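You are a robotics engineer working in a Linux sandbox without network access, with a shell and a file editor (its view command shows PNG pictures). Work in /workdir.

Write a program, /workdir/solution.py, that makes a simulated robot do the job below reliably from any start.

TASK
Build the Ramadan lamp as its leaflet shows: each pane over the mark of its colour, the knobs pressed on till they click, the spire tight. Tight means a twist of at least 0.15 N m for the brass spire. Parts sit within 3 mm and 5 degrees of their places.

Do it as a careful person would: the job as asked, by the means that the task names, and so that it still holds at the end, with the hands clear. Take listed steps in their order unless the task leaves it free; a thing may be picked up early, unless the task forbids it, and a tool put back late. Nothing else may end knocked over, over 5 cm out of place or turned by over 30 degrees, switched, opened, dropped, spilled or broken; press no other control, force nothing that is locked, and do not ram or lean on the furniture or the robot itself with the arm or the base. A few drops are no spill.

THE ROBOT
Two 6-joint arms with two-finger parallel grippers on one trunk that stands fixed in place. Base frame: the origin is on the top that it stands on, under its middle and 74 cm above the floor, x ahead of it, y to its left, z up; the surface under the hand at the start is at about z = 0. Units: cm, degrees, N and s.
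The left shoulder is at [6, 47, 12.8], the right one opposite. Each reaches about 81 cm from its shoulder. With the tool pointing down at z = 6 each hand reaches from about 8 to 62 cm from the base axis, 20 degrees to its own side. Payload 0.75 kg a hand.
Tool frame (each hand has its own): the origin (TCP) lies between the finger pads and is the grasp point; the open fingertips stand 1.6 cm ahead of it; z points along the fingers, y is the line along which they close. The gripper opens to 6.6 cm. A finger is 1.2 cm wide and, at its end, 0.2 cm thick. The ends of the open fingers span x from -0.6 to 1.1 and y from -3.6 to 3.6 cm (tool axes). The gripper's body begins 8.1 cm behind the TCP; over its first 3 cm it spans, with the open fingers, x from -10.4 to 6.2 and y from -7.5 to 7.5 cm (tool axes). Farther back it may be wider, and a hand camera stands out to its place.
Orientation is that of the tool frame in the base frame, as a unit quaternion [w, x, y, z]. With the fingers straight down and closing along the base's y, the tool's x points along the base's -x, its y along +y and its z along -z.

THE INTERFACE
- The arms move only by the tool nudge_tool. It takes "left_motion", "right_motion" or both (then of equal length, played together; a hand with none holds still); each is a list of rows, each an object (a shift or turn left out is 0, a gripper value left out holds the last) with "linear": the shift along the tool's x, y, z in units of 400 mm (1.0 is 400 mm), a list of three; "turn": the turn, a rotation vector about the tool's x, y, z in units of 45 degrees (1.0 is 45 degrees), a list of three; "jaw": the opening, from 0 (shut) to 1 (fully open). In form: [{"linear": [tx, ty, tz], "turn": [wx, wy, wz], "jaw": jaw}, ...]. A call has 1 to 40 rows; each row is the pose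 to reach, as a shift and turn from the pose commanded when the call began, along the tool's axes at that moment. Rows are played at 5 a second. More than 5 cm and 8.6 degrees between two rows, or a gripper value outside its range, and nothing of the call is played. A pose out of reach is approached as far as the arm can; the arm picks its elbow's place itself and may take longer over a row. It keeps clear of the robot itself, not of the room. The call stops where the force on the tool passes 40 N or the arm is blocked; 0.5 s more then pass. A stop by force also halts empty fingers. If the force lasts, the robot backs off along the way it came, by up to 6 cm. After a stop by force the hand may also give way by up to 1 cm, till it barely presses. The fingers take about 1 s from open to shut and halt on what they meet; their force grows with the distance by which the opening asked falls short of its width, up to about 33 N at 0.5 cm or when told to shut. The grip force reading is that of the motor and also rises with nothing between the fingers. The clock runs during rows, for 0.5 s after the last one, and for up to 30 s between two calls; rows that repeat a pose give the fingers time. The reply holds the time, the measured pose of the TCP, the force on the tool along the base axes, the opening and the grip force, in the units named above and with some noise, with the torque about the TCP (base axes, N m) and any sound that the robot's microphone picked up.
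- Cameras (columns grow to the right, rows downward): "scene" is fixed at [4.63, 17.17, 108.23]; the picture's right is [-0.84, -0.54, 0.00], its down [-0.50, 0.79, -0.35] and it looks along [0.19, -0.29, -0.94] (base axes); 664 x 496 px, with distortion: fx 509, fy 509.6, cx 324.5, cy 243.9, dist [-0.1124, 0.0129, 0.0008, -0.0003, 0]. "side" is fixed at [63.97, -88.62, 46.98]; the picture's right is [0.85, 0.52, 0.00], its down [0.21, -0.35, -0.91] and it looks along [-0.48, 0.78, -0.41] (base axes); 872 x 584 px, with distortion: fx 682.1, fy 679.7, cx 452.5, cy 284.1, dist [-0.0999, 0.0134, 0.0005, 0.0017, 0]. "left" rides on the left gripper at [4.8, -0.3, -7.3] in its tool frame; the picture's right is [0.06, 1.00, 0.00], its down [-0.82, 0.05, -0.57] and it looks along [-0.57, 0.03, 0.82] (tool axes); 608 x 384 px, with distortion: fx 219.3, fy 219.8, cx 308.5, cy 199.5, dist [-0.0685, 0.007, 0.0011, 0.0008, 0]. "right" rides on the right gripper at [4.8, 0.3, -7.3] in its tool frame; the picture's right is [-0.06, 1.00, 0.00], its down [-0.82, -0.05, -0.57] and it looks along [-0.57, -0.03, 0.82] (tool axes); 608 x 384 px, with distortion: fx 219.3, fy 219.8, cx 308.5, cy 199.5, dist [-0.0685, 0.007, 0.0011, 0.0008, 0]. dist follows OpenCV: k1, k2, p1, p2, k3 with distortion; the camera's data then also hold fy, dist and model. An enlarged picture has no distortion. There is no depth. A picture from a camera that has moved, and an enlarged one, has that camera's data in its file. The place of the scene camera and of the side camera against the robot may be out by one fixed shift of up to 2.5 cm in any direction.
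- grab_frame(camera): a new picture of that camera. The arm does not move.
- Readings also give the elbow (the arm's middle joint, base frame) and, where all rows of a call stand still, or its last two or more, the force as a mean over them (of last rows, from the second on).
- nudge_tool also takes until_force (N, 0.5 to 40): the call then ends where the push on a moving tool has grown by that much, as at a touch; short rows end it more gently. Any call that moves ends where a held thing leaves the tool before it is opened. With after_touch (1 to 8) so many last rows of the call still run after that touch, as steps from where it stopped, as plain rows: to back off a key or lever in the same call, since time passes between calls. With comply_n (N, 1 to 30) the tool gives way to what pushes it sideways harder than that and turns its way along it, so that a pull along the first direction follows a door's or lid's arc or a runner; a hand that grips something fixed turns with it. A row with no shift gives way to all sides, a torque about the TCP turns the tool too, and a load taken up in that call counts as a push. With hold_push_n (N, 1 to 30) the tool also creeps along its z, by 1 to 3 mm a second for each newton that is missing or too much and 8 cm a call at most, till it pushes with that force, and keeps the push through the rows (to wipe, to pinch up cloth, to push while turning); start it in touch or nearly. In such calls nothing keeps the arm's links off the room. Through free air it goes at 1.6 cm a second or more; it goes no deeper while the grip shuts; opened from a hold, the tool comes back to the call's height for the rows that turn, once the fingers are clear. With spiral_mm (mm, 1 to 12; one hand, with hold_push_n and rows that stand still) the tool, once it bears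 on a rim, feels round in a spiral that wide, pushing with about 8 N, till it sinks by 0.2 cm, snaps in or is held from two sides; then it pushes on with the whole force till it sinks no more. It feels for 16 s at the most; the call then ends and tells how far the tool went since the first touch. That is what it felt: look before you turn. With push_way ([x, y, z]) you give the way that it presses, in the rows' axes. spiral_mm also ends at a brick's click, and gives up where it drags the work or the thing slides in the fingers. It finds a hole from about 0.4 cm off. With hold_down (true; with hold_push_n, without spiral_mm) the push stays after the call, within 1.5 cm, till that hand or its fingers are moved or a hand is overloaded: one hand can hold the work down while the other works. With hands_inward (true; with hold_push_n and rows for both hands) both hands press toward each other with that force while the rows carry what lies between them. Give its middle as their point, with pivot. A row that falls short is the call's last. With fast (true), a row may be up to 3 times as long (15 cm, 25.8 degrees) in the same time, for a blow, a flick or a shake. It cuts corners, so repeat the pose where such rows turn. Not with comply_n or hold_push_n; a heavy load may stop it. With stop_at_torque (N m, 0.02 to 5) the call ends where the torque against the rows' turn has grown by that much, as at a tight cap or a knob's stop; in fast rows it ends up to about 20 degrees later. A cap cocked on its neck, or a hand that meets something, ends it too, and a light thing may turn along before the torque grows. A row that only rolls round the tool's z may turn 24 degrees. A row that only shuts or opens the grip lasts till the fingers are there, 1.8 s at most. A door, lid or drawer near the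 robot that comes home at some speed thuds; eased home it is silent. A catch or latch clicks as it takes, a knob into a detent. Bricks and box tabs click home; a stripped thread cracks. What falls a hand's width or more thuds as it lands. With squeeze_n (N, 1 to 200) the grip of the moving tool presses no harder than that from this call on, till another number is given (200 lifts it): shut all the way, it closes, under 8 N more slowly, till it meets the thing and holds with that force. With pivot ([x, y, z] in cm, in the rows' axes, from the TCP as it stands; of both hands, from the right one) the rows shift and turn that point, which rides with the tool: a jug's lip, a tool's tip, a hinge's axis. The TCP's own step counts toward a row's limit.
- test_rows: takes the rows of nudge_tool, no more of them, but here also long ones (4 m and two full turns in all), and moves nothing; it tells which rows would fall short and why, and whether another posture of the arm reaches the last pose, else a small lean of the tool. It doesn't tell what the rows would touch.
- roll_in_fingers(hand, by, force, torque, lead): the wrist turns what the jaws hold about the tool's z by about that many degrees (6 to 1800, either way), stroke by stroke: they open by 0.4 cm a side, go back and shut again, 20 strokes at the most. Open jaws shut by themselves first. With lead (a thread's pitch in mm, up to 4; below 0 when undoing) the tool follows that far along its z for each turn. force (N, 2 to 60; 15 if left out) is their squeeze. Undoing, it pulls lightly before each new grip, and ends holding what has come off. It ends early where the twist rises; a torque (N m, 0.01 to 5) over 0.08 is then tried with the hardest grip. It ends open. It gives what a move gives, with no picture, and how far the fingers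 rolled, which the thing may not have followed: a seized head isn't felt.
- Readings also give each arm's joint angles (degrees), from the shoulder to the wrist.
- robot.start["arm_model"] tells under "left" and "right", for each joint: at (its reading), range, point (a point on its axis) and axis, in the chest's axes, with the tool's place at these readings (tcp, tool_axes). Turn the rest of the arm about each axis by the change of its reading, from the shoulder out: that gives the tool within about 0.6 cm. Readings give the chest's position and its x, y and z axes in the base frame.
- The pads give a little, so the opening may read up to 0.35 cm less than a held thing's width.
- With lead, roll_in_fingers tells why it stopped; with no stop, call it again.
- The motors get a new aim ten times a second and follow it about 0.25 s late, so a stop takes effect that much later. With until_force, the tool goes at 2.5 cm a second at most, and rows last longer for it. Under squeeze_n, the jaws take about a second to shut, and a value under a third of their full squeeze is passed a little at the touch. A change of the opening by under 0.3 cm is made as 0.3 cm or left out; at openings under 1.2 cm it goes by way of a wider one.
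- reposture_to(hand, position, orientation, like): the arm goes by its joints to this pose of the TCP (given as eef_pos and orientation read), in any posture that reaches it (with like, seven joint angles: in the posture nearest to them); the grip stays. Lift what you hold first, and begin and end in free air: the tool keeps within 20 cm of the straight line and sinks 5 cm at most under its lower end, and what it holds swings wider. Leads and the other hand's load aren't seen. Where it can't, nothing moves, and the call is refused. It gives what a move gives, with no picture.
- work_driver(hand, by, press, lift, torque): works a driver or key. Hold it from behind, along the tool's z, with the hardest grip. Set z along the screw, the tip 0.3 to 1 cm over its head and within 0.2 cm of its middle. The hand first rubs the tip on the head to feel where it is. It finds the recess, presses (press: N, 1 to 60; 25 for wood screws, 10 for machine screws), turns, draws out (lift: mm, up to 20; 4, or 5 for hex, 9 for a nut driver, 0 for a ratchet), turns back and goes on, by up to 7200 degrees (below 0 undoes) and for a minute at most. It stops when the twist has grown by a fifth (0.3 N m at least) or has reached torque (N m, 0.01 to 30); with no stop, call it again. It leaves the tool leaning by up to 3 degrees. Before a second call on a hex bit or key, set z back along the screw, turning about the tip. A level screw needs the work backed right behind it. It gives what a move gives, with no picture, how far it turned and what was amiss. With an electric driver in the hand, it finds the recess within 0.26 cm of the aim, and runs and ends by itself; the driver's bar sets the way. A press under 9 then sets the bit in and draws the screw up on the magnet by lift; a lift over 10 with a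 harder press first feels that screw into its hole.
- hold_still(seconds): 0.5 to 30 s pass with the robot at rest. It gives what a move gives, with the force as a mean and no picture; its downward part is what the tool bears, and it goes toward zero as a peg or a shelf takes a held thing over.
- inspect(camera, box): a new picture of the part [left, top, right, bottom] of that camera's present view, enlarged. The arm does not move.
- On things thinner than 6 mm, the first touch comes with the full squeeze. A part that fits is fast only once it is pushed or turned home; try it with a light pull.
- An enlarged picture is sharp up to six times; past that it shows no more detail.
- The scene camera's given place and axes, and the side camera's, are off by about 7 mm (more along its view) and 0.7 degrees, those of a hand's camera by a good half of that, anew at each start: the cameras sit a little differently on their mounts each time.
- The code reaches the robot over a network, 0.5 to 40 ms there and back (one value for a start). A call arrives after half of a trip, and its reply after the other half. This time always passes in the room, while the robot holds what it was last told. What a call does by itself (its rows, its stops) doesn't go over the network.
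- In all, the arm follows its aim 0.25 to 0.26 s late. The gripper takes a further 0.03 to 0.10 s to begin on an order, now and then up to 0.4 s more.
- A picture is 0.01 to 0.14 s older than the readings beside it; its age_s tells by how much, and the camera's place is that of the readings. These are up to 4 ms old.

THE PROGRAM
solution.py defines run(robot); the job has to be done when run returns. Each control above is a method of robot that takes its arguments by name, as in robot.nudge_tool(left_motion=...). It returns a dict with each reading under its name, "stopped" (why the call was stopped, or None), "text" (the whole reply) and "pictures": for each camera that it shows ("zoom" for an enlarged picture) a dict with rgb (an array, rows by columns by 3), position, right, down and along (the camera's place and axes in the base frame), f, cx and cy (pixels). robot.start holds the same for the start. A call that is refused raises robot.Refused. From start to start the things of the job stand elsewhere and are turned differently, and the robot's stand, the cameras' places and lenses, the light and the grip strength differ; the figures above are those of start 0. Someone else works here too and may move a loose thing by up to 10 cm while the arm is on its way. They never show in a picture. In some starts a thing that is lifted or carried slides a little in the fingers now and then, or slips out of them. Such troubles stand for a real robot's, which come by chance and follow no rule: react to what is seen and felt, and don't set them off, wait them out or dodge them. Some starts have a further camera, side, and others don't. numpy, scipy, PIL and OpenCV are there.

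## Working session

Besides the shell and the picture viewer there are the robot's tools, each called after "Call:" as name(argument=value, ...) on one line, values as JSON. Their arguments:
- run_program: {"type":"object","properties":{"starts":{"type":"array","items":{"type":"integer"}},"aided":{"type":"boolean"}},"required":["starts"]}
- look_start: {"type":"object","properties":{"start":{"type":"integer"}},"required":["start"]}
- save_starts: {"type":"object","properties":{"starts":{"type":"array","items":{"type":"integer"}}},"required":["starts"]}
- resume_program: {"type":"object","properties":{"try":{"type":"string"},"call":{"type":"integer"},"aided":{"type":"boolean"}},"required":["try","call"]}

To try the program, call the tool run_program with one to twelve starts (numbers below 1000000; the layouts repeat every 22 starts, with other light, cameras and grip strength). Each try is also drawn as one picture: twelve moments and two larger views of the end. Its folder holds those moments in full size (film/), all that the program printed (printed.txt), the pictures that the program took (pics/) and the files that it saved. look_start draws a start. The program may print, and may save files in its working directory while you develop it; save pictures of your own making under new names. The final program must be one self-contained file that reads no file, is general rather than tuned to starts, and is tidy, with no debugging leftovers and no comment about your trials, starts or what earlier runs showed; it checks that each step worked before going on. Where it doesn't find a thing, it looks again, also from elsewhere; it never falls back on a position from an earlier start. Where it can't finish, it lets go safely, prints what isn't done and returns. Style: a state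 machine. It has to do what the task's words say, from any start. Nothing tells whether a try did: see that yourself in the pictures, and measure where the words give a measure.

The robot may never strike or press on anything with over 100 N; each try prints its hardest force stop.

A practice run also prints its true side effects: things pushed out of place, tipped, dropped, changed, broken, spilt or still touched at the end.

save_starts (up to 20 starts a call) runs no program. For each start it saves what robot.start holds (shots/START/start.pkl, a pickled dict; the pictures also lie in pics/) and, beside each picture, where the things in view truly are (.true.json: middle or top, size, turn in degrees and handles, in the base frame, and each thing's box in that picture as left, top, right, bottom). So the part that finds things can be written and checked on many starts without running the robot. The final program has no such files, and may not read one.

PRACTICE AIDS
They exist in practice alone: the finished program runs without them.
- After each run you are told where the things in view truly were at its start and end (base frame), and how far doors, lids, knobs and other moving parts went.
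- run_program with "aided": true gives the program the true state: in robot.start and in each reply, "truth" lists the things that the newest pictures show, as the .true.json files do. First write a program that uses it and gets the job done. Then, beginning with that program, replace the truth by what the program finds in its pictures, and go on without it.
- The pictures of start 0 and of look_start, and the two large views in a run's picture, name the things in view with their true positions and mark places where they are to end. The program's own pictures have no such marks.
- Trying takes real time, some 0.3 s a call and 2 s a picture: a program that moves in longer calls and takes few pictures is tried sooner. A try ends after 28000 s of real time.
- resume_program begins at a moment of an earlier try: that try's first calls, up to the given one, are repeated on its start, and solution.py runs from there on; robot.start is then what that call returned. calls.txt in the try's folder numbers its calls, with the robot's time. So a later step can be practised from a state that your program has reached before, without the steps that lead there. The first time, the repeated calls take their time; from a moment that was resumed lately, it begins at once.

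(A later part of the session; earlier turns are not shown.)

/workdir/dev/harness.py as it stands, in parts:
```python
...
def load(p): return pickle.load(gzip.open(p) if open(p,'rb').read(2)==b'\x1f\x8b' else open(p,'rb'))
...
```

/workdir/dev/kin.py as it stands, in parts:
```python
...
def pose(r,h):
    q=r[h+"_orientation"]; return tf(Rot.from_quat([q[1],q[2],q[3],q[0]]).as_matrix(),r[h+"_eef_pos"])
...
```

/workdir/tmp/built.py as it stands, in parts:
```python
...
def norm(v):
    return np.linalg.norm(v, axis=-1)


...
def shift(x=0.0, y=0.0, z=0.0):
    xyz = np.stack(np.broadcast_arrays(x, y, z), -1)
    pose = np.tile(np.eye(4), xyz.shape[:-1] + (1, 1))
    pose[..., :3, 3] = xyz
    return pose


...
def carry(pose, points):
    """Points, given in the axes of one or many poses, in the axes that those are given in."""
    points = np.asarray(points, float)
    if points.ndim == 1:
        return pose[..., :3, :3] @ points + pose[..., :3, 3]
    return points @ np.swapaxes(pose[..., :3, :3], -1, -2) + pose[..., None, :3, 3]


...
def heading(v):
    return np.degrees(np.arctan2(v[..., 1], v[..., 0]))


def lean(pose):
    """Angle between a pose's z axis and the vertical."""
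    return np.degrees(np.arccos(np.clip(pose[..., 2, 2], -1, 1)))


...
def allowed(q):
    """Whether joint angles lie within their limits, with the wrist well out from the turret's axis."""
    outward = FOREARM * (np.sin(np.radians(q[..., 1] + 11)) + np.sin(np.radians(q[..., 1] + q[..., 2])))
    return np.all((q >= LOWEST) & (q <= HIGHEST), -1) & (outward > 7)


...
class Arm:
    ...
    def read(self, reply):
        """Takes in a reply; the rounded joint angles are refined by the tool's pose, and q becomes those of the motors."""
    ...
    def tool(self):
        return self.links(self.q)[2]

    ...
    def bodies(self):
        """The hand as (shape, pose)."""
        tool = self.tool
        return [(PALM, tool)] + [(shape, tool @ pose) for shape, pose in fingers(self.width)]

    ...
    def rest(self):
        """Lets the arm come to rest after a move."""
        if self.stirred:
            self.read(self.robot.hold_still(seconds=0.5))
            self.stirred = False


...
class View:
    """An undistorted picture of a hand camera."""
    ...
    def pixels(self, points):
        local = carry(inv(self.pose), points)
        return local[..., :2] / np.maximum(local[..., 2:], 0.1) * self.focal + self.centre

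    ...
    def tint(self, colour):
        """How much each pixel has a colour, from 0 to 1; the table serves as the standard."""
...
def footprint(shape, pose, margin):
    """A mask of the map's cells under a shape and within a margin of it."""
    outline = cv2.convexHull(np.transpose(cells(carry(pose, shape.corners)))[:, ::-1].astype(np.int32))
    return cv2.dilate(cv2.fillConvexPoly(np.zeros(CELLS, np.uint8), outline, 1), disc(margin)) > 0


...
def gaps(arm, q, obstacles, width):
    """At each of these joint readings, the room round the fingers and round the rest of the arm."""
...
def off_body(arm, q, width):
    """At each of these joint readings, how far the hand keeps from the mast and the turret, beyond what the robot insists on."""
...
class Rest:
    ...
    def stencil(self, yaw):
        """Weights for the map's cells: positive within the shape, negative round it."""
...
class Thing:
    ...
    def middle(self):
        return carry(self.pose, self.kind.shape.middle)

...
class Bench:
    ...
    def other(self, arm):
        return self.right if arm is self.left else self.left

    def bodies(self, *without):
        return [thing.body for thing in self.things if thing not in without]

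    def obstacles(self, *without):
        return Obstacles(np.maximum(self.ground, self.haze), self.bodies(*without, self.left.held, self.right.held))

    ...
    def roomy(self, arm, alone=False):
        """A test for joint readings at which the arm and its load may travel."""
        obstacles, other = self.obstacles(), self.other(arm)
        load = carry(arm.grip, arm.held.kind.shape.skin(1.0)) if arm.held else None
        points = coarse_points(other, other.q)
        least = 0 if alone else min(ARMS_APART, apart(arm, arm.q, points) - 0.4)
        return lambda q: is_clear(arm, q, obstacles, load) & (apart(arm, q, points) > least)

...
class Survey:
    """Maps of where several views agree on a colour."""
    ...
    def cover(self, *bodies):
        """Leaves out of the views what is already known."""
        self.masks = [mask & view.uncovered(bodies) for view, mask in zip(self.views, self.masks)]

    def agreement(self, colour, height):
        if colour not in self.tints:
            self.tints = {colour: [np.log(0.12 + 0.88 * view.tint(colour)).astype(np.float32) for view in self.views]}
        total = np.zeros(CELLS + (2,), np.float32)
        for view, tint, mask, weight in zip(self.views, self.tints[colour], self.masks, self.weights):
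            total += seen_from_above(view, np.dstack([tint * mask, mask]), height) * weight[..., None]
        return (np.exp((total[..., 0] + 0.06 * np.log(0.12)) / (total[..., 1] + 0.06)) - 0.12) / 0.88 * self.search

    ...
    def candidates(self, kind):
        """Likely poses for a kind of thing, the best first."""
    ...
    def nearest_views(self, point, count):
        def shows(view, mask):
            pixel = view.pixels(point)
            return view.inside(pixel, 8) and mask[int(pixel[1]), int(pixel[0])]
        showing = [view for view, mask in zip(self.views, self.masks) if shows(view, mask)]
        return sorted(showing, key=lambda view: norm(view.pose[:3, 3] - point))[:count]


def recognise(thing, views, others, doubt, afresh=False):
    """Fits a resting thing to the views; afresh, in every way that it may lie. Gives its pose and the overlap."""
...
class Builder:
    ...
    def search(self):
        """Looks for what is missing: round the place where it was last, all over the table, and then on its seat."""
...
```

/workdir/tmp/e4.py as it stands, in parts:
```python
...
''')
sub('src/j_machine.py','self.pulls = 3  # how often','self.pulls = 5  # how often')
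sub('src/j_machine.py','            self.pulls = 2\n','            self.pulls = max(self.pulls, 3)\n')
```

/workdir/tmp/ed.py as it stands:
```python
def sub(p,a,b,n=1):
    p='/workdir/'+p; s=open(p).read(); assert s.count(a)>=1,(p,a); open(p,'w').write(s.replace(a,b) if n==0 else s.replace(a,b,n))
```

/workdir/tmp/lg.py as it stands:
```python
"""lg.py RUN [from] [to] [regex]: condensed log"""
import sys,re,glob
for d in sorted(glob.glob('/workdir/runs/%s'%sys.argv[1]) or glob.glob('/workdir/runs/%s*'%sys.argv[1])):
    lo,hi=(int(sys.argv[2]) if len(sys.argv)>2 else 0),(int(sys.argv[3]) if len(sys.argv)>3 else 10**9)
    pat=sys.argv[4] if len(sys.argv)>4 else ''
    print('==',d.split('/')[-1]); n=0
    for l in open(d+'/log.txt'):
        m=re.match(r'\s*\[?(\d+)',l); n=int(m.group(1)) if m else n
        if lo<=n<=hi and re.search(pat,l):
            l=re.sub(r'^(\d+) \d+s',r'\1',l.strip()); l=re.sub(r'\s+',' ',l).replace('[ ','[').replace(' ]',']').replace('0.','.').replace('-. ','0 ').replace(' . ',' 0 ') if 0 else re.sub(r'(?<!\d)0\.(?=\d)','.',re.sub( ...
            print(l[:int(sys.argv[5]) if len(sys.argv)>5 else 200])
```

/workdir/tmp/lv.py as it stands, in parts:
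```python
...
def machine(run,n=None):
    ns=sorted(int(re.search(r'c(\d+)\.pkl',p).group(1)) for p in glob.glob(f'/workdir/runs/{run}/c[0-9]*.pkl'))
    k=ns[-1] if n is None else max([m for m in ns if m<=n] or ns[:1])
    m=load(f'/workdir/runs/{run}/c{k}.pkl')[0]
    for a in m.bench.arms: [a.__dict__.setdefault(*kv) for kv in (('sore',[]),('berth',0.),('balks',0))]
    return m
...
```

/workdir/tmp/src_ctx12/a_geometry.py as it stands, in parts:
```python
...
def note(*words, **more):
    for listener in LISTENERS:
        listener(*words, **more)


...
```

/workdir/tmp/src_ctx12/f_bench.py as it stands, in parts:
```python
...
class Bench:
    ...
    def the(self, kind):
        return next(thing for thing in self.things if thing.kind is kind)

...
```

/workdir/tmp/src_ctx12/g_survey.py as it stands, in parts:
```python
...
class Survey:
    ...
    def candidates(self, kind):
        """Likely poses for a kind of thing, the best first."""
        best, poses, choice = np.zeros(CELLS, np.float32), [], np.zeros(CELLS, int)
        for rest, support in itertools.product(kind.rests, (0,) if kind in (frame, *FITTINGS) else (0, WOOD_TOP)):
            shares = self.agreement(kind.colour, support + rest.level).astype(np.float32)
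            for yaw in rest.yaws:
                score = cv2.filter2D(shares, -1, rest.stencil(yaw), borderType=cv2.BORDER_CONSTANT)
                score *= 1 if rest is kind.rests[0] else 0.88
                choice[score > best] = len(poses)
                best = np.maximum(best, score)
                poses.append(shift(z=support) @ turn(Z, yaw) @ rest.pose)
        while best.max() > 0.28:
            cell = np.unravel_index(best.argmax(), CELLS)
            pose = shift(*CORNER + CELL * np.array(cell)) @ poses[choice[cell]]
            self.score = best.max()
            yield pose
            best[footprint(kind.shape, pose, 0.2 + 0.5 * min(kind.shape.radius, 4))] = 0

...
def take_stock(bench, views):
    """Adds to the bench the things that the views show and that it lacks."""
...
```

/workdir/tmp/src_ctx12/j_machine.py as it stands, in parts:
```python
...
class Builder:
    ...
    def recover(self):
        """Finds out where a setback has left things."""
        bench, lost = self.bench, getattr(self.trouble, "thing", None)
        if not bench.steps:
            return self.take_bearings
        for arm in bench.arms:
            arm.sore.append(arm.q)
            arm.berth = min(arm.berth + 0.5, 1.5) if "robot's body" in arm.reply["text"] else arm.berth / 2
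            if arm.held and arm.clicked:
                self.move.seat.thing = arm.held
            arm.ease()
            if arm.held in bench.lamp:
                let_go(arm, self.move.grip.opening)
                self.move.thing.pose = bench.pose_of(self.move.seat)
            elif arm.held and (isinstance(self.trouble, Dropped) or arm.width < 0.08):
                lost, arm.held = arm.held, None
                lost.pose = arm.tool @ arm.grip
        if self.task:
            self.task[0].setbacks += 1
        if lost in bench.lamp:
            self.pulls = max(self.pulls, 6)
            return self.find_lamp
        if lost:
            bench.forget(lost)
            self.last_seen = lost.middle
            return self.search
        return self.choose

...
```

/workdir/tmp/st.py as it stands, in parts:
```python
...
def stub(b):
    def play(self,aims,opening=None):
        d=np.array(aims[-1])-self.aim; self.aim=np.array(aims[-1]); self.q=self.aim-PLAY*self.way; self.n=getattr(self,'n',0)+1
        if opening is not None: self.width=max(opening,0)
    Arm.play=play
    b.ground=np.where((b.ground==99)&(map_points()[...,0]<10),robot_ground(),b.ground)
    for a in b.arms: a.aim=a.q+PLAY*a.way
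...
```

```bash
cd /workdir && sed -n 1,175p src/d_vision.py; ls runs/047_start30/pics | head -12; head -12 runs/047_start30/calls.txt | cut -c1-100
```

```text
from b_arm import *

# ------------------------------------------------------------------------------------------ vision


def ramp(value, low, high):
    return np.clip((value - low) / (high - low), 0, 1)


FINE = (0.12, 0.08, 0.06)  # how far edges are looked for, round by round, once a shape is nearly in place
NEAREST = 0.5
TABLE_HUE = np.array([-0.23, 0.11], np.float32)  # logarithms of red and of blue over green


def sample(image, pixels):
    flat = pixels.reshape(-1, pixels.shape[-2], 2).astype(np.float32)
    values = cv2.remap(image, flat, None, cv2.INTER_LINEAR, borderMode=cv2.BORDER_REPLICATE)
    return values.reshape(pixels.shape[:-1] + image.shape[2:])


def in_front(polygon):
    """The part of a polygon, given in a camera's axes, that lies before its lens."""
    kept = []
    for a, b in zip(polygon, np.roll(polygon, -1, 0)):
        if a[2] >= NEAREST:
            kept.append(a)
        if (a[2] >= NEAREST) != (b[2] >= NEAREST):
            kept.append(a + (b - a) * (NEAREST - a[2]) / (b[2] - a[2]))
    return np.array(kept)


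class View:
    """An undistorted picture of a hand camera."""

    def __init__(self, arm, picture):
        self.arm, self.rgb = arm, picture["rgb"]
        self.focal, self.centre = picture["f"], np.array([picture["cx"], picture["cy"]])
        self.size = np.array(self.rgb.shape[1::-1])
        self.q = joints_for(inv(arm.shoulder) @ camera_pose(picture) @ inv(arm.mount))
        self.width = arm.width
        self.place()

    def place(self):
        """Puts the camera, and the fingers in front of it, where the calibration has them."""
        tool = self.arm.links(displaced(self.q, motion(self.arm.errors[0])))[2]
        self.pose = tool @ self.arm.eye
        self.blockers = [(shape, tool @ pose) for shape, pose in fingers(self.width)]

    def pixels(self, points):
        local = carry(inv(self.pose), points)
        return local[..., :2] / np.maximum(local[..., 2:], 0.1) * self.focal + self.centre

    def inside(self, pixels, border=3):
        return np.all((pixels >= border) & (pixels < self.size - 1 - border), -1)

    def scale(self, point):
        """Pixels to the cm at a point."""
        return self.focal / np.maximum(carry(inv(self.pose), point)[..., 2], 1)

    def hidden(self, points, bodies):
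        local, hidden = carry(inv(self.pose), points), np.zeros(len(points), bool)
        for shape, pose in bodies:
            hidden[~hidden] = shape.hides(inv(self.pose) @ pose, local[~hidden])
        return hidden

    @lru_cache(12)
    def smooth(self, sigma=0.8):
        return cv2.GaussianBlur(self.rgb.astype(np.float32), (0, 0), sigma)

    @lru_cache(12)
    def tint(self, colour):
        """How much each pixel has a colour, from 0 to 1; the table serves as the standard."""
        logs = np.log(self.smooth() + 6)
        hue, light = logs[..., ::2] - logs[..., 1:2], logs[..., 1]
        table = norm(hue[::6, ::6] - TABLE_HUE) < 0.13
        table.flat[0] |= not table.any()
        warm, cold = np.moveaxis(hue - (np.median(hue[::6, ::6][table], 0) if table.mean() > 0.05 else TABLE_HUE), -1, 0)
        light = light - np.median(light[::6, ::6][table])
        if colour == "brass":
            return ramp(warm - cold, 0.64, 1.04) * ramp(warm, 0.98, 0.78) * ramp(warm, 0.08, 0.23)
        if colour == "red":
            return ramp(warm, 0.5, 0.75) * ramp(warm + cold, -0.1, 0.15)
        if colour == "green":
            return ramp(warm, 0.15, 0) * ramp(warm + cold, -0.2, -0.45)
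        if colour == "blue":
            return ramp(cold, 0.12, 0.35)
        if colour == "table":
            return ramp(np.hypot(warm, cold), 0.24, 0.14) * ramp(light, -1.0, -0.7)
        pale = ramp(warm, 0.08, 0.18) * ramp(warm, 0.6, 0.5) * ramp(cold, -0.75, -0.55)
        if colour == "white":
            return pale * ramp(light, -0.3, 0.35)
        wood = pale * ramp(cold, -0.12, -0.22) * ramp(light, 0.75, 0.55)
        return wood if colour == "wood" else np.maximum(wood, np.maximum(self.tint("red"), self.tint("green")))

    @lru_cache(4)
    def edge_distances(self):
        """For each of eight directions, how many pixels away the nearest edge with such a normal is."""
        gx, gy = (cv2.Sobel(self.smooth(1.2), -1, *order) for order in ((1, 0), (0, 1)))
        edges = cv2.Canny(gx.astype(np.int16), gy.astype(np.int16), 8, 18, L2gradient=True) > 0
        angle = np.degrees(np.arctan2(2 * np.sum(gx * gy, -1), np.sum(gx ** 2 - gy ** 2, -1))) / 2
        return np.array([cv2.distanceTransform((~edges | (abs(wrap(angle - 22.5 * k, 180)) > 17)).astype(np.uint8), cv2.DIST_L2, 3)
                         for k in range(8)])

    def silhouette(self, bodies):
        mask = np.zeros(self.size[::-1], np.uint8)
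        for shape, pose in bodies:
            triangles = carry(inv(self.pose) @ pose, shape.corners)[shape.triangles]
            triangles = triangles[(triangles[..., 2].max(1) > NEAREST) & (np.linalg.det(triangles) < 0)]
            whole = triangles[..., 2].min(1) >= NEAREST
            for group in [triangles[whole]] + [in_front(triangle)[None] for triangle in triangles[~whole]]:
                for outline in np.round(8 * (group[..., :2] / group[..., 2:] * self.focal + self.centre)).astype(np.int32):
                    cv2.fillConvexPoly(mask, outline, 1, shift=3)
        return mask

    def uncovered(self, bodies):
        """A mask of the pixels that show neither these bodies nor the fingers."""
        return 1 - cv2.dilate(self.silhouette(self.blockers + list(bodies)), np.ones((5, 5), np.uint8))

    def edges(self, shape, pose, others, spacing, outline_only=False):
        """Points on the visible edges (in the shape's axes) and the edges' normals in the picture."""
        ends = shape.corners[shape.edges]
        facing = np.einsum("eki,ei->ek", shape.beside, carry(inv(pose), self.pose[:3, 3]) - ends[:, 0]) > 0
        chosen = facing[:, 0] != facing[:, 1]
        if not outline_only:
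            chosen |= shape.creased & facing.all(1)
        ends, outward = ends[chosen], shape.beside[chosen].sum(1)
        tips = self.pixels(carry(pose, ends))
        astray = np.any((tips.max(1) < 0) | (tips.min(1) > self.size), 1)
        lengths = np.minimum(norm(tips[:, 1] - tips[:, 0]), 2000) * ~astray
        total = np.cumsum(lengths)
        marks = np.arange(spacing / 2, lengths.sum(), spacing)
        edge = np.searchsorted(total, marks)
        along = ends[edge, 1] - ends[edge, 0]
        points = ends[edge, 1] - along * ((total[edge] - marks) / lengths[edge])[:, None]
        world = carry(pose, points)
        pixels = self.pixels(world)
        normals = unit(self.pixels(carry(pose, points + 0.001 * along)) - pixels)[:, ::-1] * (1, -1)
        normals *= np.sign(np.sum(normals * (self.pixels(carry(pose, points + 0.01 * outward[edge])) - pixels), 1))[:, None]
        keep = self.inside(pixels)
        keep[keep] = ~self.hidden(world[keep], self.blockers + list(others) + [(shape, pose)])
        if outline_only:
            beyond = np.c_[(pixels + 2 * normals - self.centre) / self.focal, np.ones(len(pixels))] * 500
            keep[keep] = ~shape.hides(inv(self.pose) @ pose, beyond[keep])
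        return points[keep], normals[keep]

    def nearest_edges(self, pixels, normals, reach):
        """How far along each normal the likeliest change of colour lies, and whether there is one."""
        pitch = max(0.5, reach / 12)
        offsets, image = np.arange(-14, 15) * pitch, self.smooth(max(0.8, round(0.7 * pitch, 1)))
        line = pixels[:, None] + normals[:, None] * offsets[:, None]
        across = (normals[:, ::-1] * (1, -1))[:, None] * 1.5 * max(pitch, 1)
        profile = sum(sample(image, line + side * across) for side in (-1, 0, 1)) / 3
        slope = norm(profile[:, 2:] - profile[:, :-2]) / (2 * pitch)
        peaks = (slope[:, 1:-1] >= slope[:, 2:]) & (slope[:, 1:-1] > slope[:, :-2])
        merit = np.sqrt(slope[:, 1:-1]) * peaks * np.exp(-0.5 * (offsets[2:-2] / (0.6 * reach)) ** 2)
        best = merit.argmax(1)
        left, top, right = (slope[np.arange(len(best)), best + k] for k in range(3))
        finer = np.clip(0.5 * (left - right) / np.minimum(left - 2 * top + right, -1e-6), -0.5, 0.5)
        return offsets[best + 2] + pitch * finer, ramp(top * max(pitch, 1), 1.0, 5.0) * peaks.any(1)


def match_outline(shape, colour, pose, views, spread, axes, others=(), blurs=(0.8, 0.4, 0.2, 0.1)):
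    """Searches at random for the pose at which the outline best parts the colour from the rest.

    spread holds the doubts in shift and turn along the given axes. Gives the pose and the mean contrast.
    """
    chance, tints = np.random.default_rng(0), [view.tint(colour) for view in views]
    for blur in np.repeat(blurs, 2):
        steps = chance.normal(size=(300, 6)) * spread * blur / blurs[0] * np.linspace(0, 1, 300)[:, None]
        moves = axes @ motion(steps) @ inv(axes)
        score, count = np.zeros(len(steps)), 0
        for view, image in zip(views, tints):
            scale = view.scale(carry(pose, shape.middle))
            points, normals = view.edges(shape, pose, others, max(2.0, shape.radius * scale / 20), True)
            if len(points):
000_left.json
000_left.png
000_right.json
000_right.png
000_scene.json
000_scene.png
000_side.json
000_side.png
005_zoom.json
005_zoom.png
010_zoom.json
010_zoom.png
1 2.7 s nudge_tool
2 9.3 s nudge_tool
3 10.4 s hold_still
4 10.4 s inspect
5 11.2 s nudge_tool
6 17.4 s nudge_tool
7 18.5 s hold_still
8 18.5 s inspect
9 20.6 s nudge_tool
10 21.6 s hold_still
11 21.6 s inspect
12 24.5 s nudge_tool
```

```bash
cd /workdir/tmp && cat > ks.py <<'EOF'
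from lv import *
def sweep_views(run):
    d='/workdir/runs/'+run
    n=int(re.search(r'(\d+) \d+s stock',open(d+'/log.txt').read()).group(1)); m=machine(run,n); b=m.bench
    files=sorted(glob.glob(d+'/pics/*_zoom.json'),key=lambda f:int(os.path.basename(f).split('_')[0]))[:22]
    V=[]
    for k,f in enumerate(files):
        p=json.load(open(f)); p['rgb']=cv2.imread(f[:-4]+'png')[...,::-1].copy()
        a=b.left if k<11 else b.right; w=a.width; a.width=6.6; V.append(View(a,p)); a.width=w
    return m,V
if __name__=='__main__':
  for run in sys.argv[1:]:
    m,V=sweep_views(run); b=m.bench; S=Survey(V); small=[t for t in b.things if t.kind in (knob,spire)]
    S.cover(*[t.body for t in b.things if t.kind not in (board,rack,knob,spire)]); out=[]; t0=time.time()
    for t in small:
        vs=S.nearest_views(t.middle,3); r=[]
        for kind in (knob,spire):
            d=Thing(kind,shift(*t.middle[:2],t.support)@kind.rests[0].pose)
            r.append(recognise(d,vs,b.bodies(t),0.3,True)[1])
        out.append('%s %.2f/%.2f'%(t.kind.name[0],*r))
    print(run[4:],' '.join(out),'%.0fs'%(time.time()-t0),flush=True)
EOF
timeout 570 python ks.py $(cd ../runs; ls -d 047_* 046_start{18,21,33,40} 044_start{14,16,35,39})
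```

```text
start14 s 0.59/0.72 k 0.73/0.39 k 0.73/0.39 k 0.65/0.32 k 0.64/0.32 k 0.65/0.32 k 0.62/0.30 6s
start16 s 0.58/0.70 k 0.79/0.40 k 0.78/0.46 k 0.68/0.33 k 0.65/0.32 k 0.65/0.32 k 0.61/0.29 6s
start35 s 0.64/0.68 k 0.65/0.33 k 0.69/0.36 k 0.63/0.31 k 0.63/0.31 k 0.65/0.35 k 0.66/0.35 6s
start39 s 0.59/0.66 k 0.72/0.52 k 0.80/0.55 k 0.73/0.37 k 0.70/0.33 k 0.61/0.32 k 0.64/0.29 6s
start18 s 0.62/0.67 k 0.72/0.37 k 0.68/0.34 k 0.62/0.32 k 0.67/0.33 k 0.66/0.34 k 0.66/0.33 6s
start21 s 0.56/0.62 k 0.73/0.53 k 0.67/0.36 k 0.64/0.29 k 0.64/0.39 k 0.71/0.33 k 0.57/0.29 5s
start33 s 0.56/0.65 k 0.75/0.45 k 0.69/0.36 k 0.64/0.29 k 0.66/0.33 k 0.60/0.28 k 0.56/0.29 6s
start40 s 0.58/0.63 k 0.59/0.31 k 0.65/0.28 k 0.61/0.30 k 0.61/0.28 k 0.63/0.33 k 0.64/0.28 6s
start19 s 0.62/0.68 k 0.61/0.30 k 0.64/0.32 k 0.56/0.30 k 0.51/0.25 k 0.55/0.27 k 0.62/0.25 6s
start20 s 0.60/0.67 k 0.69/0.53 k 0.67/0.31 k 0.62/0.31 k 0.61/0.31 k 0.69/0.39 k 0.60/0.30 6s
start27 s 0.67/0.62 k 0.71/0.41 k 0.66/0.33 k 0.67/0.33 k 0.65/0.31 k 0.63/0.31 k 0.63/0.32 5s
start28 s 0.58/0.70 k 0.67/0.47 k 0.66/0.31 k 0.58/0.29 k 0.63/0.32 k 0.67/0.30 k 0.60/0.31 5s
start29 s 0.67/0.57 k 0.71/0.46 k 0.65/0.33 k 0.62/0.31 k 0.65/0.32 k 0.61/0.29 k 0.61/0.27 5s
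start30 s 0.40/0.64 k 0.56/0.64 k 0.77/0.37 k 0.73/0.37 k 0.72/0.36 k 0.59/0.29 k 0.65/0.31 5s
start42 s 0.58/0.62 k 0.67/0.50 k 0.71/0.29 k 0.66/0.32 k 0.58/0.30 k 0.60/0.30 k 0.70/0.34 5s
start49 s 0.66/0.67 k 0.71/0.42 k 0.64/0.33 k 0.65/0.33 k 0.66/0.31 k 0.63/0.32 k 0.61/0.33 5s
```

```bash
cd /workdir/tmp && cat > ks2.py <<'EOF'
from ks import *
m,V=sweep_views('047_start30'); b=m.bench; S=Survey(V); ims=[]
for xy in ((52.9,-8.6),(18.5,13)):
    P=np.array([*xy,1.0])
    for v in S.nearest_views(P,3):
        x,y=v.pixels(P).astype(int); im=cv2.copyMakeBorder(v.rgb[...,::-1],80,80,80,80,0)[y+20:y+140,x+20:x+140]; ims.append(cv2.resize(im,(300,300),interpolation=cv2.INTER_CUBIC))
cv2.imwrite('m.jpg',np.vstack([np.hstack(ims[:3]),np.hstack(ims[3:6])]))
print([(t.kind.name,t.middle[:2].round()) for t in b.things if t.kind in FITTINGS])
EOF
python ks2.py; grep -h "locate spire" ../runs/039_start8/log.txt ../runs/041_start8/log.txt | cut -c1-80 | head
```

```text
[('leaflet', array([63.,  3.])), ('board', array([ 25., -26.])), ('rack', array([35., 31.]))]
130 254s locate spire 0.86 0.75 [18.5  11.66  1.25] 90
137 269s locate spire 0.9 0.8 [18.5  11.63  1.23] 90
1905 2126s locate spire 0.85 0.73 [ 17.74 -11.26   1.25] 90
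1909 2134s locate spire 0.87 0.81 [ 17.71 -11.25   1.24] 90
1954 2186s locate spire 0.96 0.97 [38.22  6.44  2.02] 0
1959 2193s locate spire 0.88 0.89 [38.27  6.45  2.01] 0
128 255s locate spire 0.86 0.81 [18.54 11.68  1.24] 90
135 271s locate spire 0.91 0.79 [18.49 11.78  1.24] 90
1844 2013s locate spire 0.69 0.29 [ 18.45 -13.63   1.25] 90
1848 2022s locate spire 0.74 0.28 [ 18.34 -14.04   1.24] 90
```

View /workdir/tmp/m.jpg

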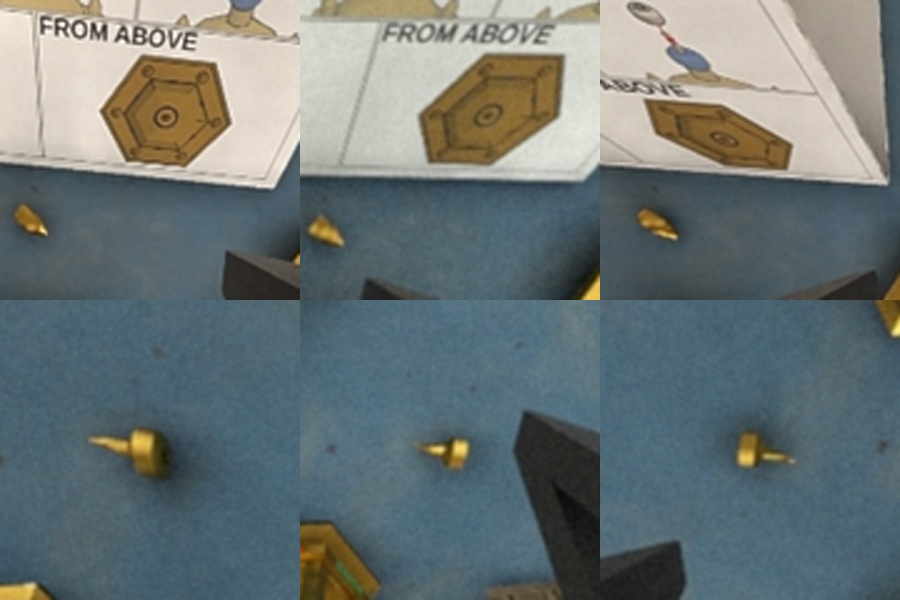

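```bash
cd /workdir/tmp && grep -n "LEAFLET" ../src/c_shapes.py; cat > lf.py <<'EOF'
from ks import *
ims=[]
for run in sys.argv[1:]:
    m,V=sweep_views(run); b=m.bench; S=Survey(V); L=b.the(leaflet)
    A=S.agreement('white',0); im=cv2.cvtColor((np.clip(A,0,1)*255).astype(np.uint8),cv2.COLOR_GRAY2BGR)
    im[...,0]=np.maximum(im[...,0],90*b.table)
    cs,_=cv2.findContours(footprint(*L.body,0).astype(np.uint8),cv2.RETR_LIST,cv2.CHAIN_APPROX_NONE); cv2.drawContours(im,cs,-1,(0,0,255),1)
    im=im[260:,140:620][::-1,::-1].copy(); cv2.putText(im,run[4:]+' %s %.0f'%(L.pose[:2,3].round(),heading(L.pose[:3,0])),(4,172),0,.45,(0,255,255),1); ims.append(im)
while len(ims)%3: ims.append(ims[0]*0)
cv2.imwrite('m.jpg',np.vstack([np.hstack(ims[k:k+3]) for k in range(0,len(ims),3)]))
EOF
timeout 500 python lf.py $(cd ../runs; ls -d 047_* 046_start{18,21,33,40} 044_start{14,16,35})
```

```text
114:LEAFLET = Shape(slabs((0, 17, -21.3, 21.3, 0), (0, 17, -21.3, 21.3, 0.6), (15, 17, -21.3, 21.3, 38)))
```

View /workdir/tmp/m.jpg

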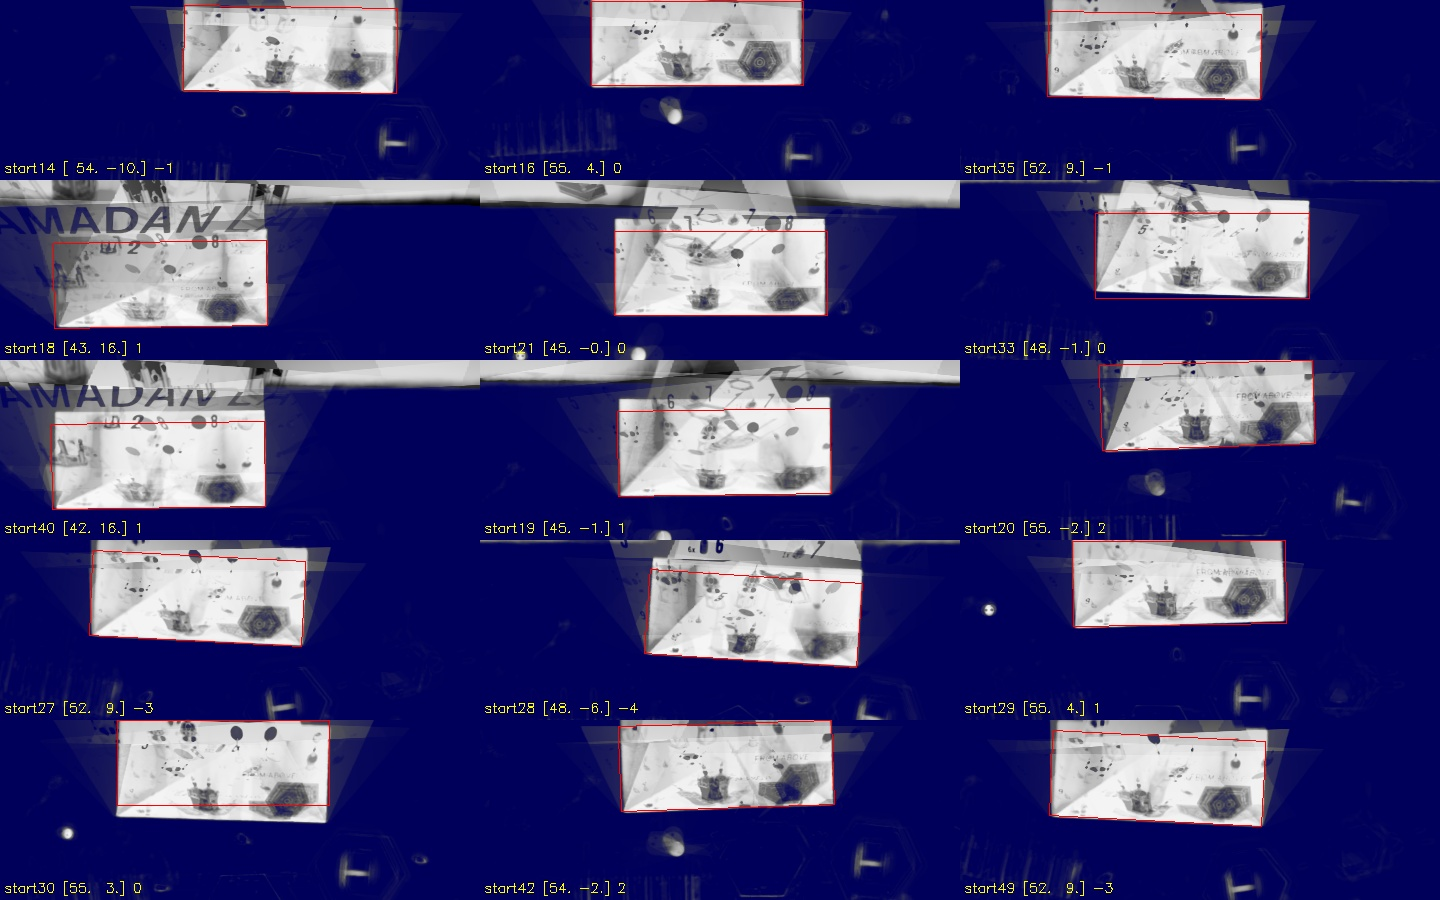

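```bash
cd /workdir/tmp && python - <<'EOF'
from ed import sub
sub('src/g_survey.py','''.astype(np.float32)
            for yaw in rest.yaws:
                score = cv2.filter2D(shares, -1, rest.stencil(yaw), borderType=cv2.BORDER_CONSTANT)''','''.astype(np.float32)
            if kind is leaflet:  # it hides its own back edge
                shares = np.maximum.accumulate(shares)
            for yaw in rest.yaws:
                score = cv2.filter2D(shares, -1, rest.stencil(yaw), borderType=cv2.BORDER_REPLICATE)''')
sub('src/j_machine.py','self.last_seen = lost.middle\n','self.last_seen = lost.middle if bench.setbacks < 6 else None\n')
EOF
cat > lf2.py <<'EOF'
from ks import *
for run in sys.argv[1:]:
    m,V=sweep_views(run); b=m.bench; old=list(b.things); L=b.the(leaflet).pose; b.things=[b.the(frame)]; b.table=None; take_stock(b,V); N=b.the(leaflet)
    moved=[(t.kind.name,t.middle[:2].round().tolist()) for t in b.things if t.kind is not leaflet and min([norm(t.middle[:2]-o.middle[:2]) for o in old if o.kind is t.kind]+[9])>1]
    print(run[4:],(N.pose-L)[:2,3].round(1),round(heading(N.pose[:3,0])-heading(L[:3,0]),1),round(float(N.note[0]),2),len(b.things),moved,flush=True)
EOF
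timeout 570 python lf2.py $(cd ../runs; ls -d 047_* 046_start{18,21,33,40} 044_start{14,16,35,39})
```

```text
start14 [-0.   0.7] 1.0 0.29 22 []
start16 [-63.   20.4] 0.0 0.31 22 [('red pane', [44.0, 40.0]), ('knob', [56.0, 7.0])]
start35 [ 0.2 -0.2] 0.0 0.29 22 []
start39 [-0.   1.3] -1.0 0.34 22 []
start18 [0.2 0.3] -1.0 0.41 22 []
start21 [0.2 0.6] 0.0 0.36 22 []Traceback (most recent call last):
  File "/workdir/tmp/lf2.py", line 3, in <module>
    m,V=sweep_views(run); b=m.bench; old=list(b.things); L=b.the(leaflet).pose; b.things=[b.the(frame)]; b.table=None; take_stock(b,V); N=b.the(leaflet)
                                                                                                                                          ~~~~~^^^^^^^^^
  File "/workdir/src/f_bench.py", line 68, in the
    return next(thing for thing in self.things if thing.kind is kind)
StopIteration
```

```bash
cd /workdir/tmp && cat > st5.py <<'EOF'
from st import *
m=machine('047_start49',155); b=m.bench; stub(b)
print('haze',b.haze.max(), [(t.kind.name,round(float(t.middle[2]+t.kind.shape.radius),1)) for t in b.things if t.middle[2]+t.kind.shape.radius>12])
for a in b.arms:
    q=a.q[None]; o=b.other(a); print(a.side,a.q.round(),'tool',a.tool[:3,3].round(1),'allowed',allowed(q),'body',off_body(a,q,a.width).round(1),'gaps',[g.round(1) for g in gaps(a,q,b.obstacles(),a.width)],'roomy',b.roomy(a)(q))
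EOF
timeout 500 python st5.py
```

```text
haze 48.781536 [('frame', 18.5), ('leaflet', 48.8), ('dome', 13.4), ('board', 14.3), ('rack', 14.0)]
left [-81.   9.  73.  22.  98. -47.] tool [19.   8.8 26.6] allowed [ True] body [9.] gaps [array([0.]), array([0.])] roomy [False]
right [ 13. -28. 105.   6. 101.  11.] tool [ 25.7 -41.2  29.2] allowed [ True] body [9.] gaps [array([2.2]), array([2.2])] roomy [ True]
```

```bash
cd /workdir/tmp && python - <<'EOF'
from ed import sub
sub('src/g_survey.py','''            if kind is leaflet:  # it hides its own back edge
                shares = np.maximum.accumulate(shares)
            for yaw in rest.yaws:
                score = cv2.filter2D(shares, -1, rest.stencil(yaw), borderType=cv2.BORDER_REPLICATE)''','''            for yaw in rest.yaws:
                stencil = rest.stencil(yaw)
                if kind is leaflet:  # it hides its own back edge
                    stencil *= 2 * (np.arange(len(stencil)) < len(stencil) / 2)[:, None]
                score = cv2.filter2D(shares, -1, stencil, borderType=cv2.BORDER_CONSTANT)''')
EOF
timeout 570 python lf2.py $(cd ../runs; ls -d 047_* 046_start{18,21,33,40} 044_start{14,16,35,39})
```

```text
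start14 [0.  0.2] 0.0 0.72 22 []
start16 [ 0.  -0.3] 1.0 0.72 22 []
start35 [ 0.  -0.2] 0.0 0.73 22 []
start39 [-0.2  0.5] -1.0 0.7 22 []
start18 [-0.  -0.1] -1.0 0.68 22 []
start21 [0. 0.] 0.0 0.75 22 []
start33 [0.8 0.5] -1.9 0.75 22 []
start40 [0.  0.2] 0.0 0.73 22 []
start19 [-0.2  0.1] -1.0 0.76 22 []
start20 [-0.2  0. ] 0.0 0.63 22 []
start27 [ 0.  -0.4] 0.0 0.75 22 []
start28 [0.2 0. ] 0.0 0.74 22 []
start29 [ 0.2 -0.3] 1.0 0.72 22 []
start30 [-3.   0.1] -1.9 0.74 22 [('spire', [18.0, 12.0]), ('knob', [11.0, -33.0])]
start42 [ 0.  -0.4] 0.0 0.69 21 []
start49 [-0.2 -0.4] 0.0 0.74 22 []
```

```bash
cd /workdir/tmp && python lg.py 047_start42 1000 1700 'SETB| T |locate|move|search|seated|off ' 130 | cut -c1-130 | head -70
```

```text
== 047_start42
1040 off [-.72 -.06 .21 -.51 4.44 .2]
1075 off [.83 -.2 11.31 -0. -4.87 -.56]
1084 off [.13 .1 11.94 -.23 -.37 -.03]
1111 off [-.29 .15 9.39 .27 -.51 .18]
1117 SETBACK the green pane does not go in
1117 move on True
1131 off [-.04 -.11 11.34 -.44 .41 -.47]
1183 off [.18 -.09 -.18 -1.04 -.48 -.11]
[1188] T green pane [15. 4.1 8.1] -71.0 0
1191 seated [-.04 -.12 .19 -.69 -.55 .42] .79
1196 locate green pane .79 .0 [36.69 14.67 5.7] 0
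1196 move left 0 0 seat
1201 locate green pane .84 .0 [36.66 14.62 5.7] 0
[1223] T held green pane off [-.07 .07 -.02] tilt 0
1233 off [-.25 .11 11.61 .84 .11 -.51]
1286 off [.06 -.05 -.02 -.68 -.21 -.39]
[1291] T green pane [21.4 11.3 8.1] -11.0 0
1294 seated [.05 .11 -.04 .72 0. -.47] .71
1299 locate green pane .94 .0 [36.84 6.32 5.7] 0
1299 move left 0 0 seat
1303 locate green pane .86 .0 [36.91 6.32 5.7] 0
[1323] T red pane [36.4 27.5 5.7] 1.0 0
[1323] T held green pane off [.15 -.04 -0.] tilt 1
1333 off [.02 .12 11.85 .23 .51 -.18]
1387 off [-.02 .05 -.03 .58 -.01 -.24]
[1392] T green pane [24.6 2.2 8.1] -131.0 0
1395 seated [-.06 .02 -.01 -.01 .16 .21] .74
1395 state search
1464 searched False ['red pane']
1464 SETBACK the red pane is not to be found
1464 state search
1533 searched False ['red pane']
1533 SETBACK the red pane is not to be found
1533 state search
1602 searched False ['red pane']
1602 SETBACK the red pane is not to be found
1602 state search
1670 searched False ['red pane']
1670 SETBACK the red pane is not to be found
1670 state search
```

```bash
cd /workdir/tmp && cat > rp.py <<'EOF'
from ks import *
ims=[]
for run in ('047_start42','047_start20'):
    m,V=sweep_views(run); b=m.bench; S=Survey(V)
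    print(run,[(t.kind.name[:1],t.middle[:2].round(1).tolist(),round(lean(t.pose)),round(float(t.note[0]),2)) for t in b.things if t.kind.shape is PANE])
    S.search&=b.table; S.cover(*[t.body for t in b.things if t.kind in (leaflet,frame,collar,dome)])
    row=[]
    for col in ('red','green'):
        A=S.agreement(col,9.6); row.append(cv2.resize((np.clip(A,0,1)*255).astype(np.uint8)[210:320,380:560][::-1,::-1],None,fx=3,fy=3))
    ims.append(np.hstack(row))
    print([(carry(p,PANE.middle).round(1).tolist(),round(float(S.score),2)) for p in itertools.islice(S.candidates(red_pane),5)])
cv2.imwrite('m.jpg',np.vstack(ims))
P=np.array([36.5,26.9,9.]); m,V=sweep_views('047_start42'); S=Survey(V); out=[]
for v in S.nearest_views(P,4):
    x,y=v.pixels(P).astype(int); im=cv2.copyMakeBorder(v.rgb[...,::-1],150,150,150,150,0)[y+30:y+270,x+30:x+270]; out.append(np.hstack([im]))
    out.append(cv2.cvtColor(cv2.copyMakeBorder((v.tint('red')*255).astype(np.uint8),150,150,150,150,0)[y+30:y+270,x+30:x+270],cv2.COLOR_GRAY2BGR))
M=cv2.imread('m.jpg'); W=np.vstack([np.hstack(out[0::2]),np.hstack(out[1::2])]); cv2.imwrite('m.jpg',np.vstack([M,cv2.resize(W,(M.shape[1],W.shape[0]*M.shape[1]//W.shape[1]))]))
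EOF
timeout 500 python rp.py
```

```text
047_start42 [('r', [36.6, 18.6], 0, 0.52), ('r', [36.8, 22.6], 0, 0.36), ('g', [37.0, 10.2], 0, 0.55), ('g', [36.6, 14.4], 0, 0.54), ('g', [37.0, 6.0], 0, 0.44)]
[([36.6, 18.6, 5.7], 0.52), ([36.8, 22.6, 4.5], 0.36)]
047_start20 [('r', [36.6, 22.4], 0, 0.61), ('r', [37.0, 18.4], 0, 0.58), ('r', [36.8, 26.8], 0, 0.36), ('g', [37.0, 10.0], 0, 0.61), ('g', [37.2, 5.8], 0, 0.6), ('g', [37.0, 14.0], 0, 0.53)]
[([36.6, 22.4, 4.5], 0.61), ([37.0, 18.4, 5.7], 0.58), ([36.8, 26.8, 5.7], 0.36)]
```

View /workdir/tmp/m.jpg

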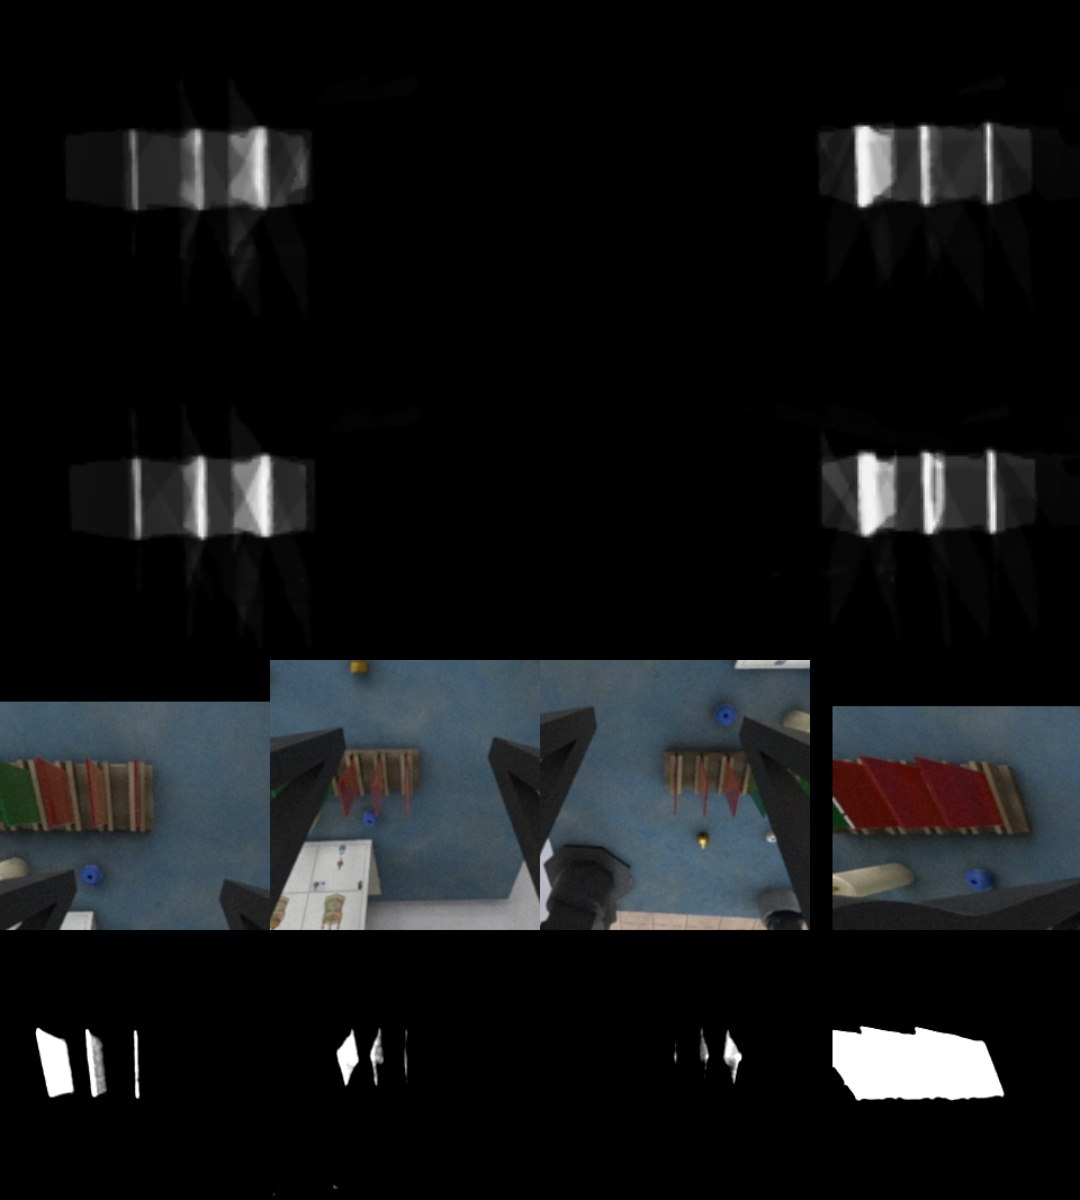

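```bash
cd /workdir/tmp && python - <<'EOF'
from ed import sub
sub('src/g_survey.py','''        while best.max() > 0.28:''','''        while best.max() > (0.12 if kind.shape is PANE else 0.28):  # seen edge-on, a pane shows little colour''')
EOF
cat > rp2.py <<'EOF'
from ks import *
for run in sys.argv[1:]:
    m,V=sweep_views(run); b=m.bench; S=Survey(V)
    S.search&=b.table; S.cover(*[t.body for t in b.things if t.kind in (leaflet,frame,collar,dome)])
    print(run[4:],[[(round(float(S.score),2),'f'*int(lean(p)>5))[0 if lean(p)<5 else 1] for p in itertools.islice(S.candidates(k),5)] for k in (red_pane,green_pane)],flush=True)
EOF
timeout 570 python rp2.py $(cd ../runs; ls -d 047_* 046_start{18,21,33,40,42} 044_start{14,16,35,39})
```

```text
start14 [[0.57, 0.45, 0.42], [0.67, 0.61, 0.53, 0.22, 0.19]]
start16 [[0.54, 0.47, 0.43, 0.14], [0.6, 0.54, 0.36, 0.15]]
start35 [[0.55, 0.51, 0.5], [0.7, 0.63, 0.45]]
start39 [[0.58, 0.54, 0.44], [0.59, 0.59, 0.56]]
start18 [[0.6, 0.49, 0.3], [0.64, 0.61, 0.55]]
start21 [[0.57, 0.42, 0.37], [0.59, 0.51, 0.35, 0.23]]
start33 [[0.61, 0.57, 0.55], [0.66, 0.65, 0.58]]
start40 [[0.52, 0.5, 0.33], [0.63, 0.54, 0.52]]
start42 [[0.51, 0.36, 0.26, 0.12], [0.63, 0.53, 0.46, 0.22, 0.16]]
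start19 [[0.51, 0.45, 0.43], [0.43, 0.43, 0.35]]
start20 [[0.61, 0.58, 0.36], [0.61, 0.6, 0.58, 0.18]]
start27 [[0.45, 0.37, 0.36], [0.64, 0.5, 0.45]]
start28 [[0.47, 0.44, 0.34], [0.69, 0.61, 0.53, 0.25, 0.19]]
start29 [[0.53, 0.47, 0.45], [0.61, 0.61, 0.57]]
start30 [[0.54, 0.53, 0.49], [0.6, 0.5, 0.48, 0.25, 0.13]]
start42 [[0.52, 0.36, 0.24, 0.13], [0.63, 0.55, 0.44, 0.23, 0.16]]
start49 [[0.48, 0.41, 0.37], [0.69, 0.58, 0.57]]
```

```bash
cd /workdir/tmp && python lg.py 047_start20 440 900 'SETB| T |locate|search|lamp|before' 110 | head -40;  python lg.py 047_start42 990 1120 'off|over|in |home|drawn|centred| T ' 110
```

```text
== 047_start20
[442] T corner knob [16.4 -12.1 .6] 29.0 90
442 before pull .82
461 SETBACK the frame is not where it was
462 state find_lamp
[467] T six-sided frame [21.4 5.8 7.3] -50.0 0
[467] T red pane [37.2 29.3 5.7] -4.0 0
[467] T green pane [36.5 16.7 5.7] -3.0 0
[467] T red pane [37. 25.1 5.7] -4.0 0
[467] T green pane [36.3 12.5 5.7] -3.0 0
[467] T red pane [36.7 20.9 5.7] -4.0 0
[467] T green pane [36.1 8.4 5.7] -3.0 0
467 lamp [21.48 5.65 0. .03 -.01 69.66] .86
470 locate candle .92 .94 [46.16 8.33 4.31] 0
474 locate candle .84 .93 [46.13 8.33 4.31] 0
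[496] T held battery candle off [.12 -.11 -.13] tilt 0
[530] T battery candle [21.4 5.8 7.9] 171.0 0
538 locate red pane .75 .0 [36.81 20.69 5.7] 0
541 locate red pane .0 .0 [36.8 20.71 5.7] 0
541 SETBACK the red pane is not where it was
541 state search
559 searched True []
562 locate red pane .78 .0 [37.25 29.12 5.7] 0
566 locate red pane .61 .0 [37.42 29.19 4.5] 0
[586] T held red pane off [.35 .16 -1.27] tilt 0
[764] T red pane [20.4 11.3 8.1] 10.0 0
772 locate green pane .83 .0 [36.13 8.14 5.7] 0
775 locate green pane .0 .0 [36.11 8.14 5.7] 0
775 SETBACK the green pane is not where it was
775 state search
794 searched True []
798 locate green pane .84 .0 [36.4 12.28 5.7] 0
803 locate green pane .0 .0 [36.49 12.36 5.7] 0
803 SETBACK the green pane is not where it was
803 state search
822 searched True []
825 locate red pane .75 .0 [37.05 24.95 5.7] 0
829 locate red pane .65 .0 [37.11 24.93 5.7] 0
[850] T held red pane off [-.21 .03 -.16] tilt 0
== 047_start42
1007 over [.04 .06 9.] [1.7 -7.8 2.8]
1011 in .13 [-0. 0. 8.53] [2. -8.5 2.]
1034 home .72 [-.08 -.19 .05] [.1 .1 16.]
1040 off [-.72 -.06 .21 -.51 4.44 .2]
1069 drawn .03 [-1.9 7.6 -4.9]
1075 off [.83 -.2 11.31 -0. -4.87 -.56]
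1077 drawn -.04 [-1. 4.9 -4.3]
1084 off [.13 .1 11.94 -.23 -.37 -.03]
1100 over [.11 .04 9.15] [3. -10.2 2.5]
1105 home .74 [.09 0. 9.14] [1.5 -6.2 8.1]
1111 off [-.29 .15 9.39 .27 -.51 .18]
1117 drawn -.02 [-2.5 7.7 -4.5]
1117 state recover
```

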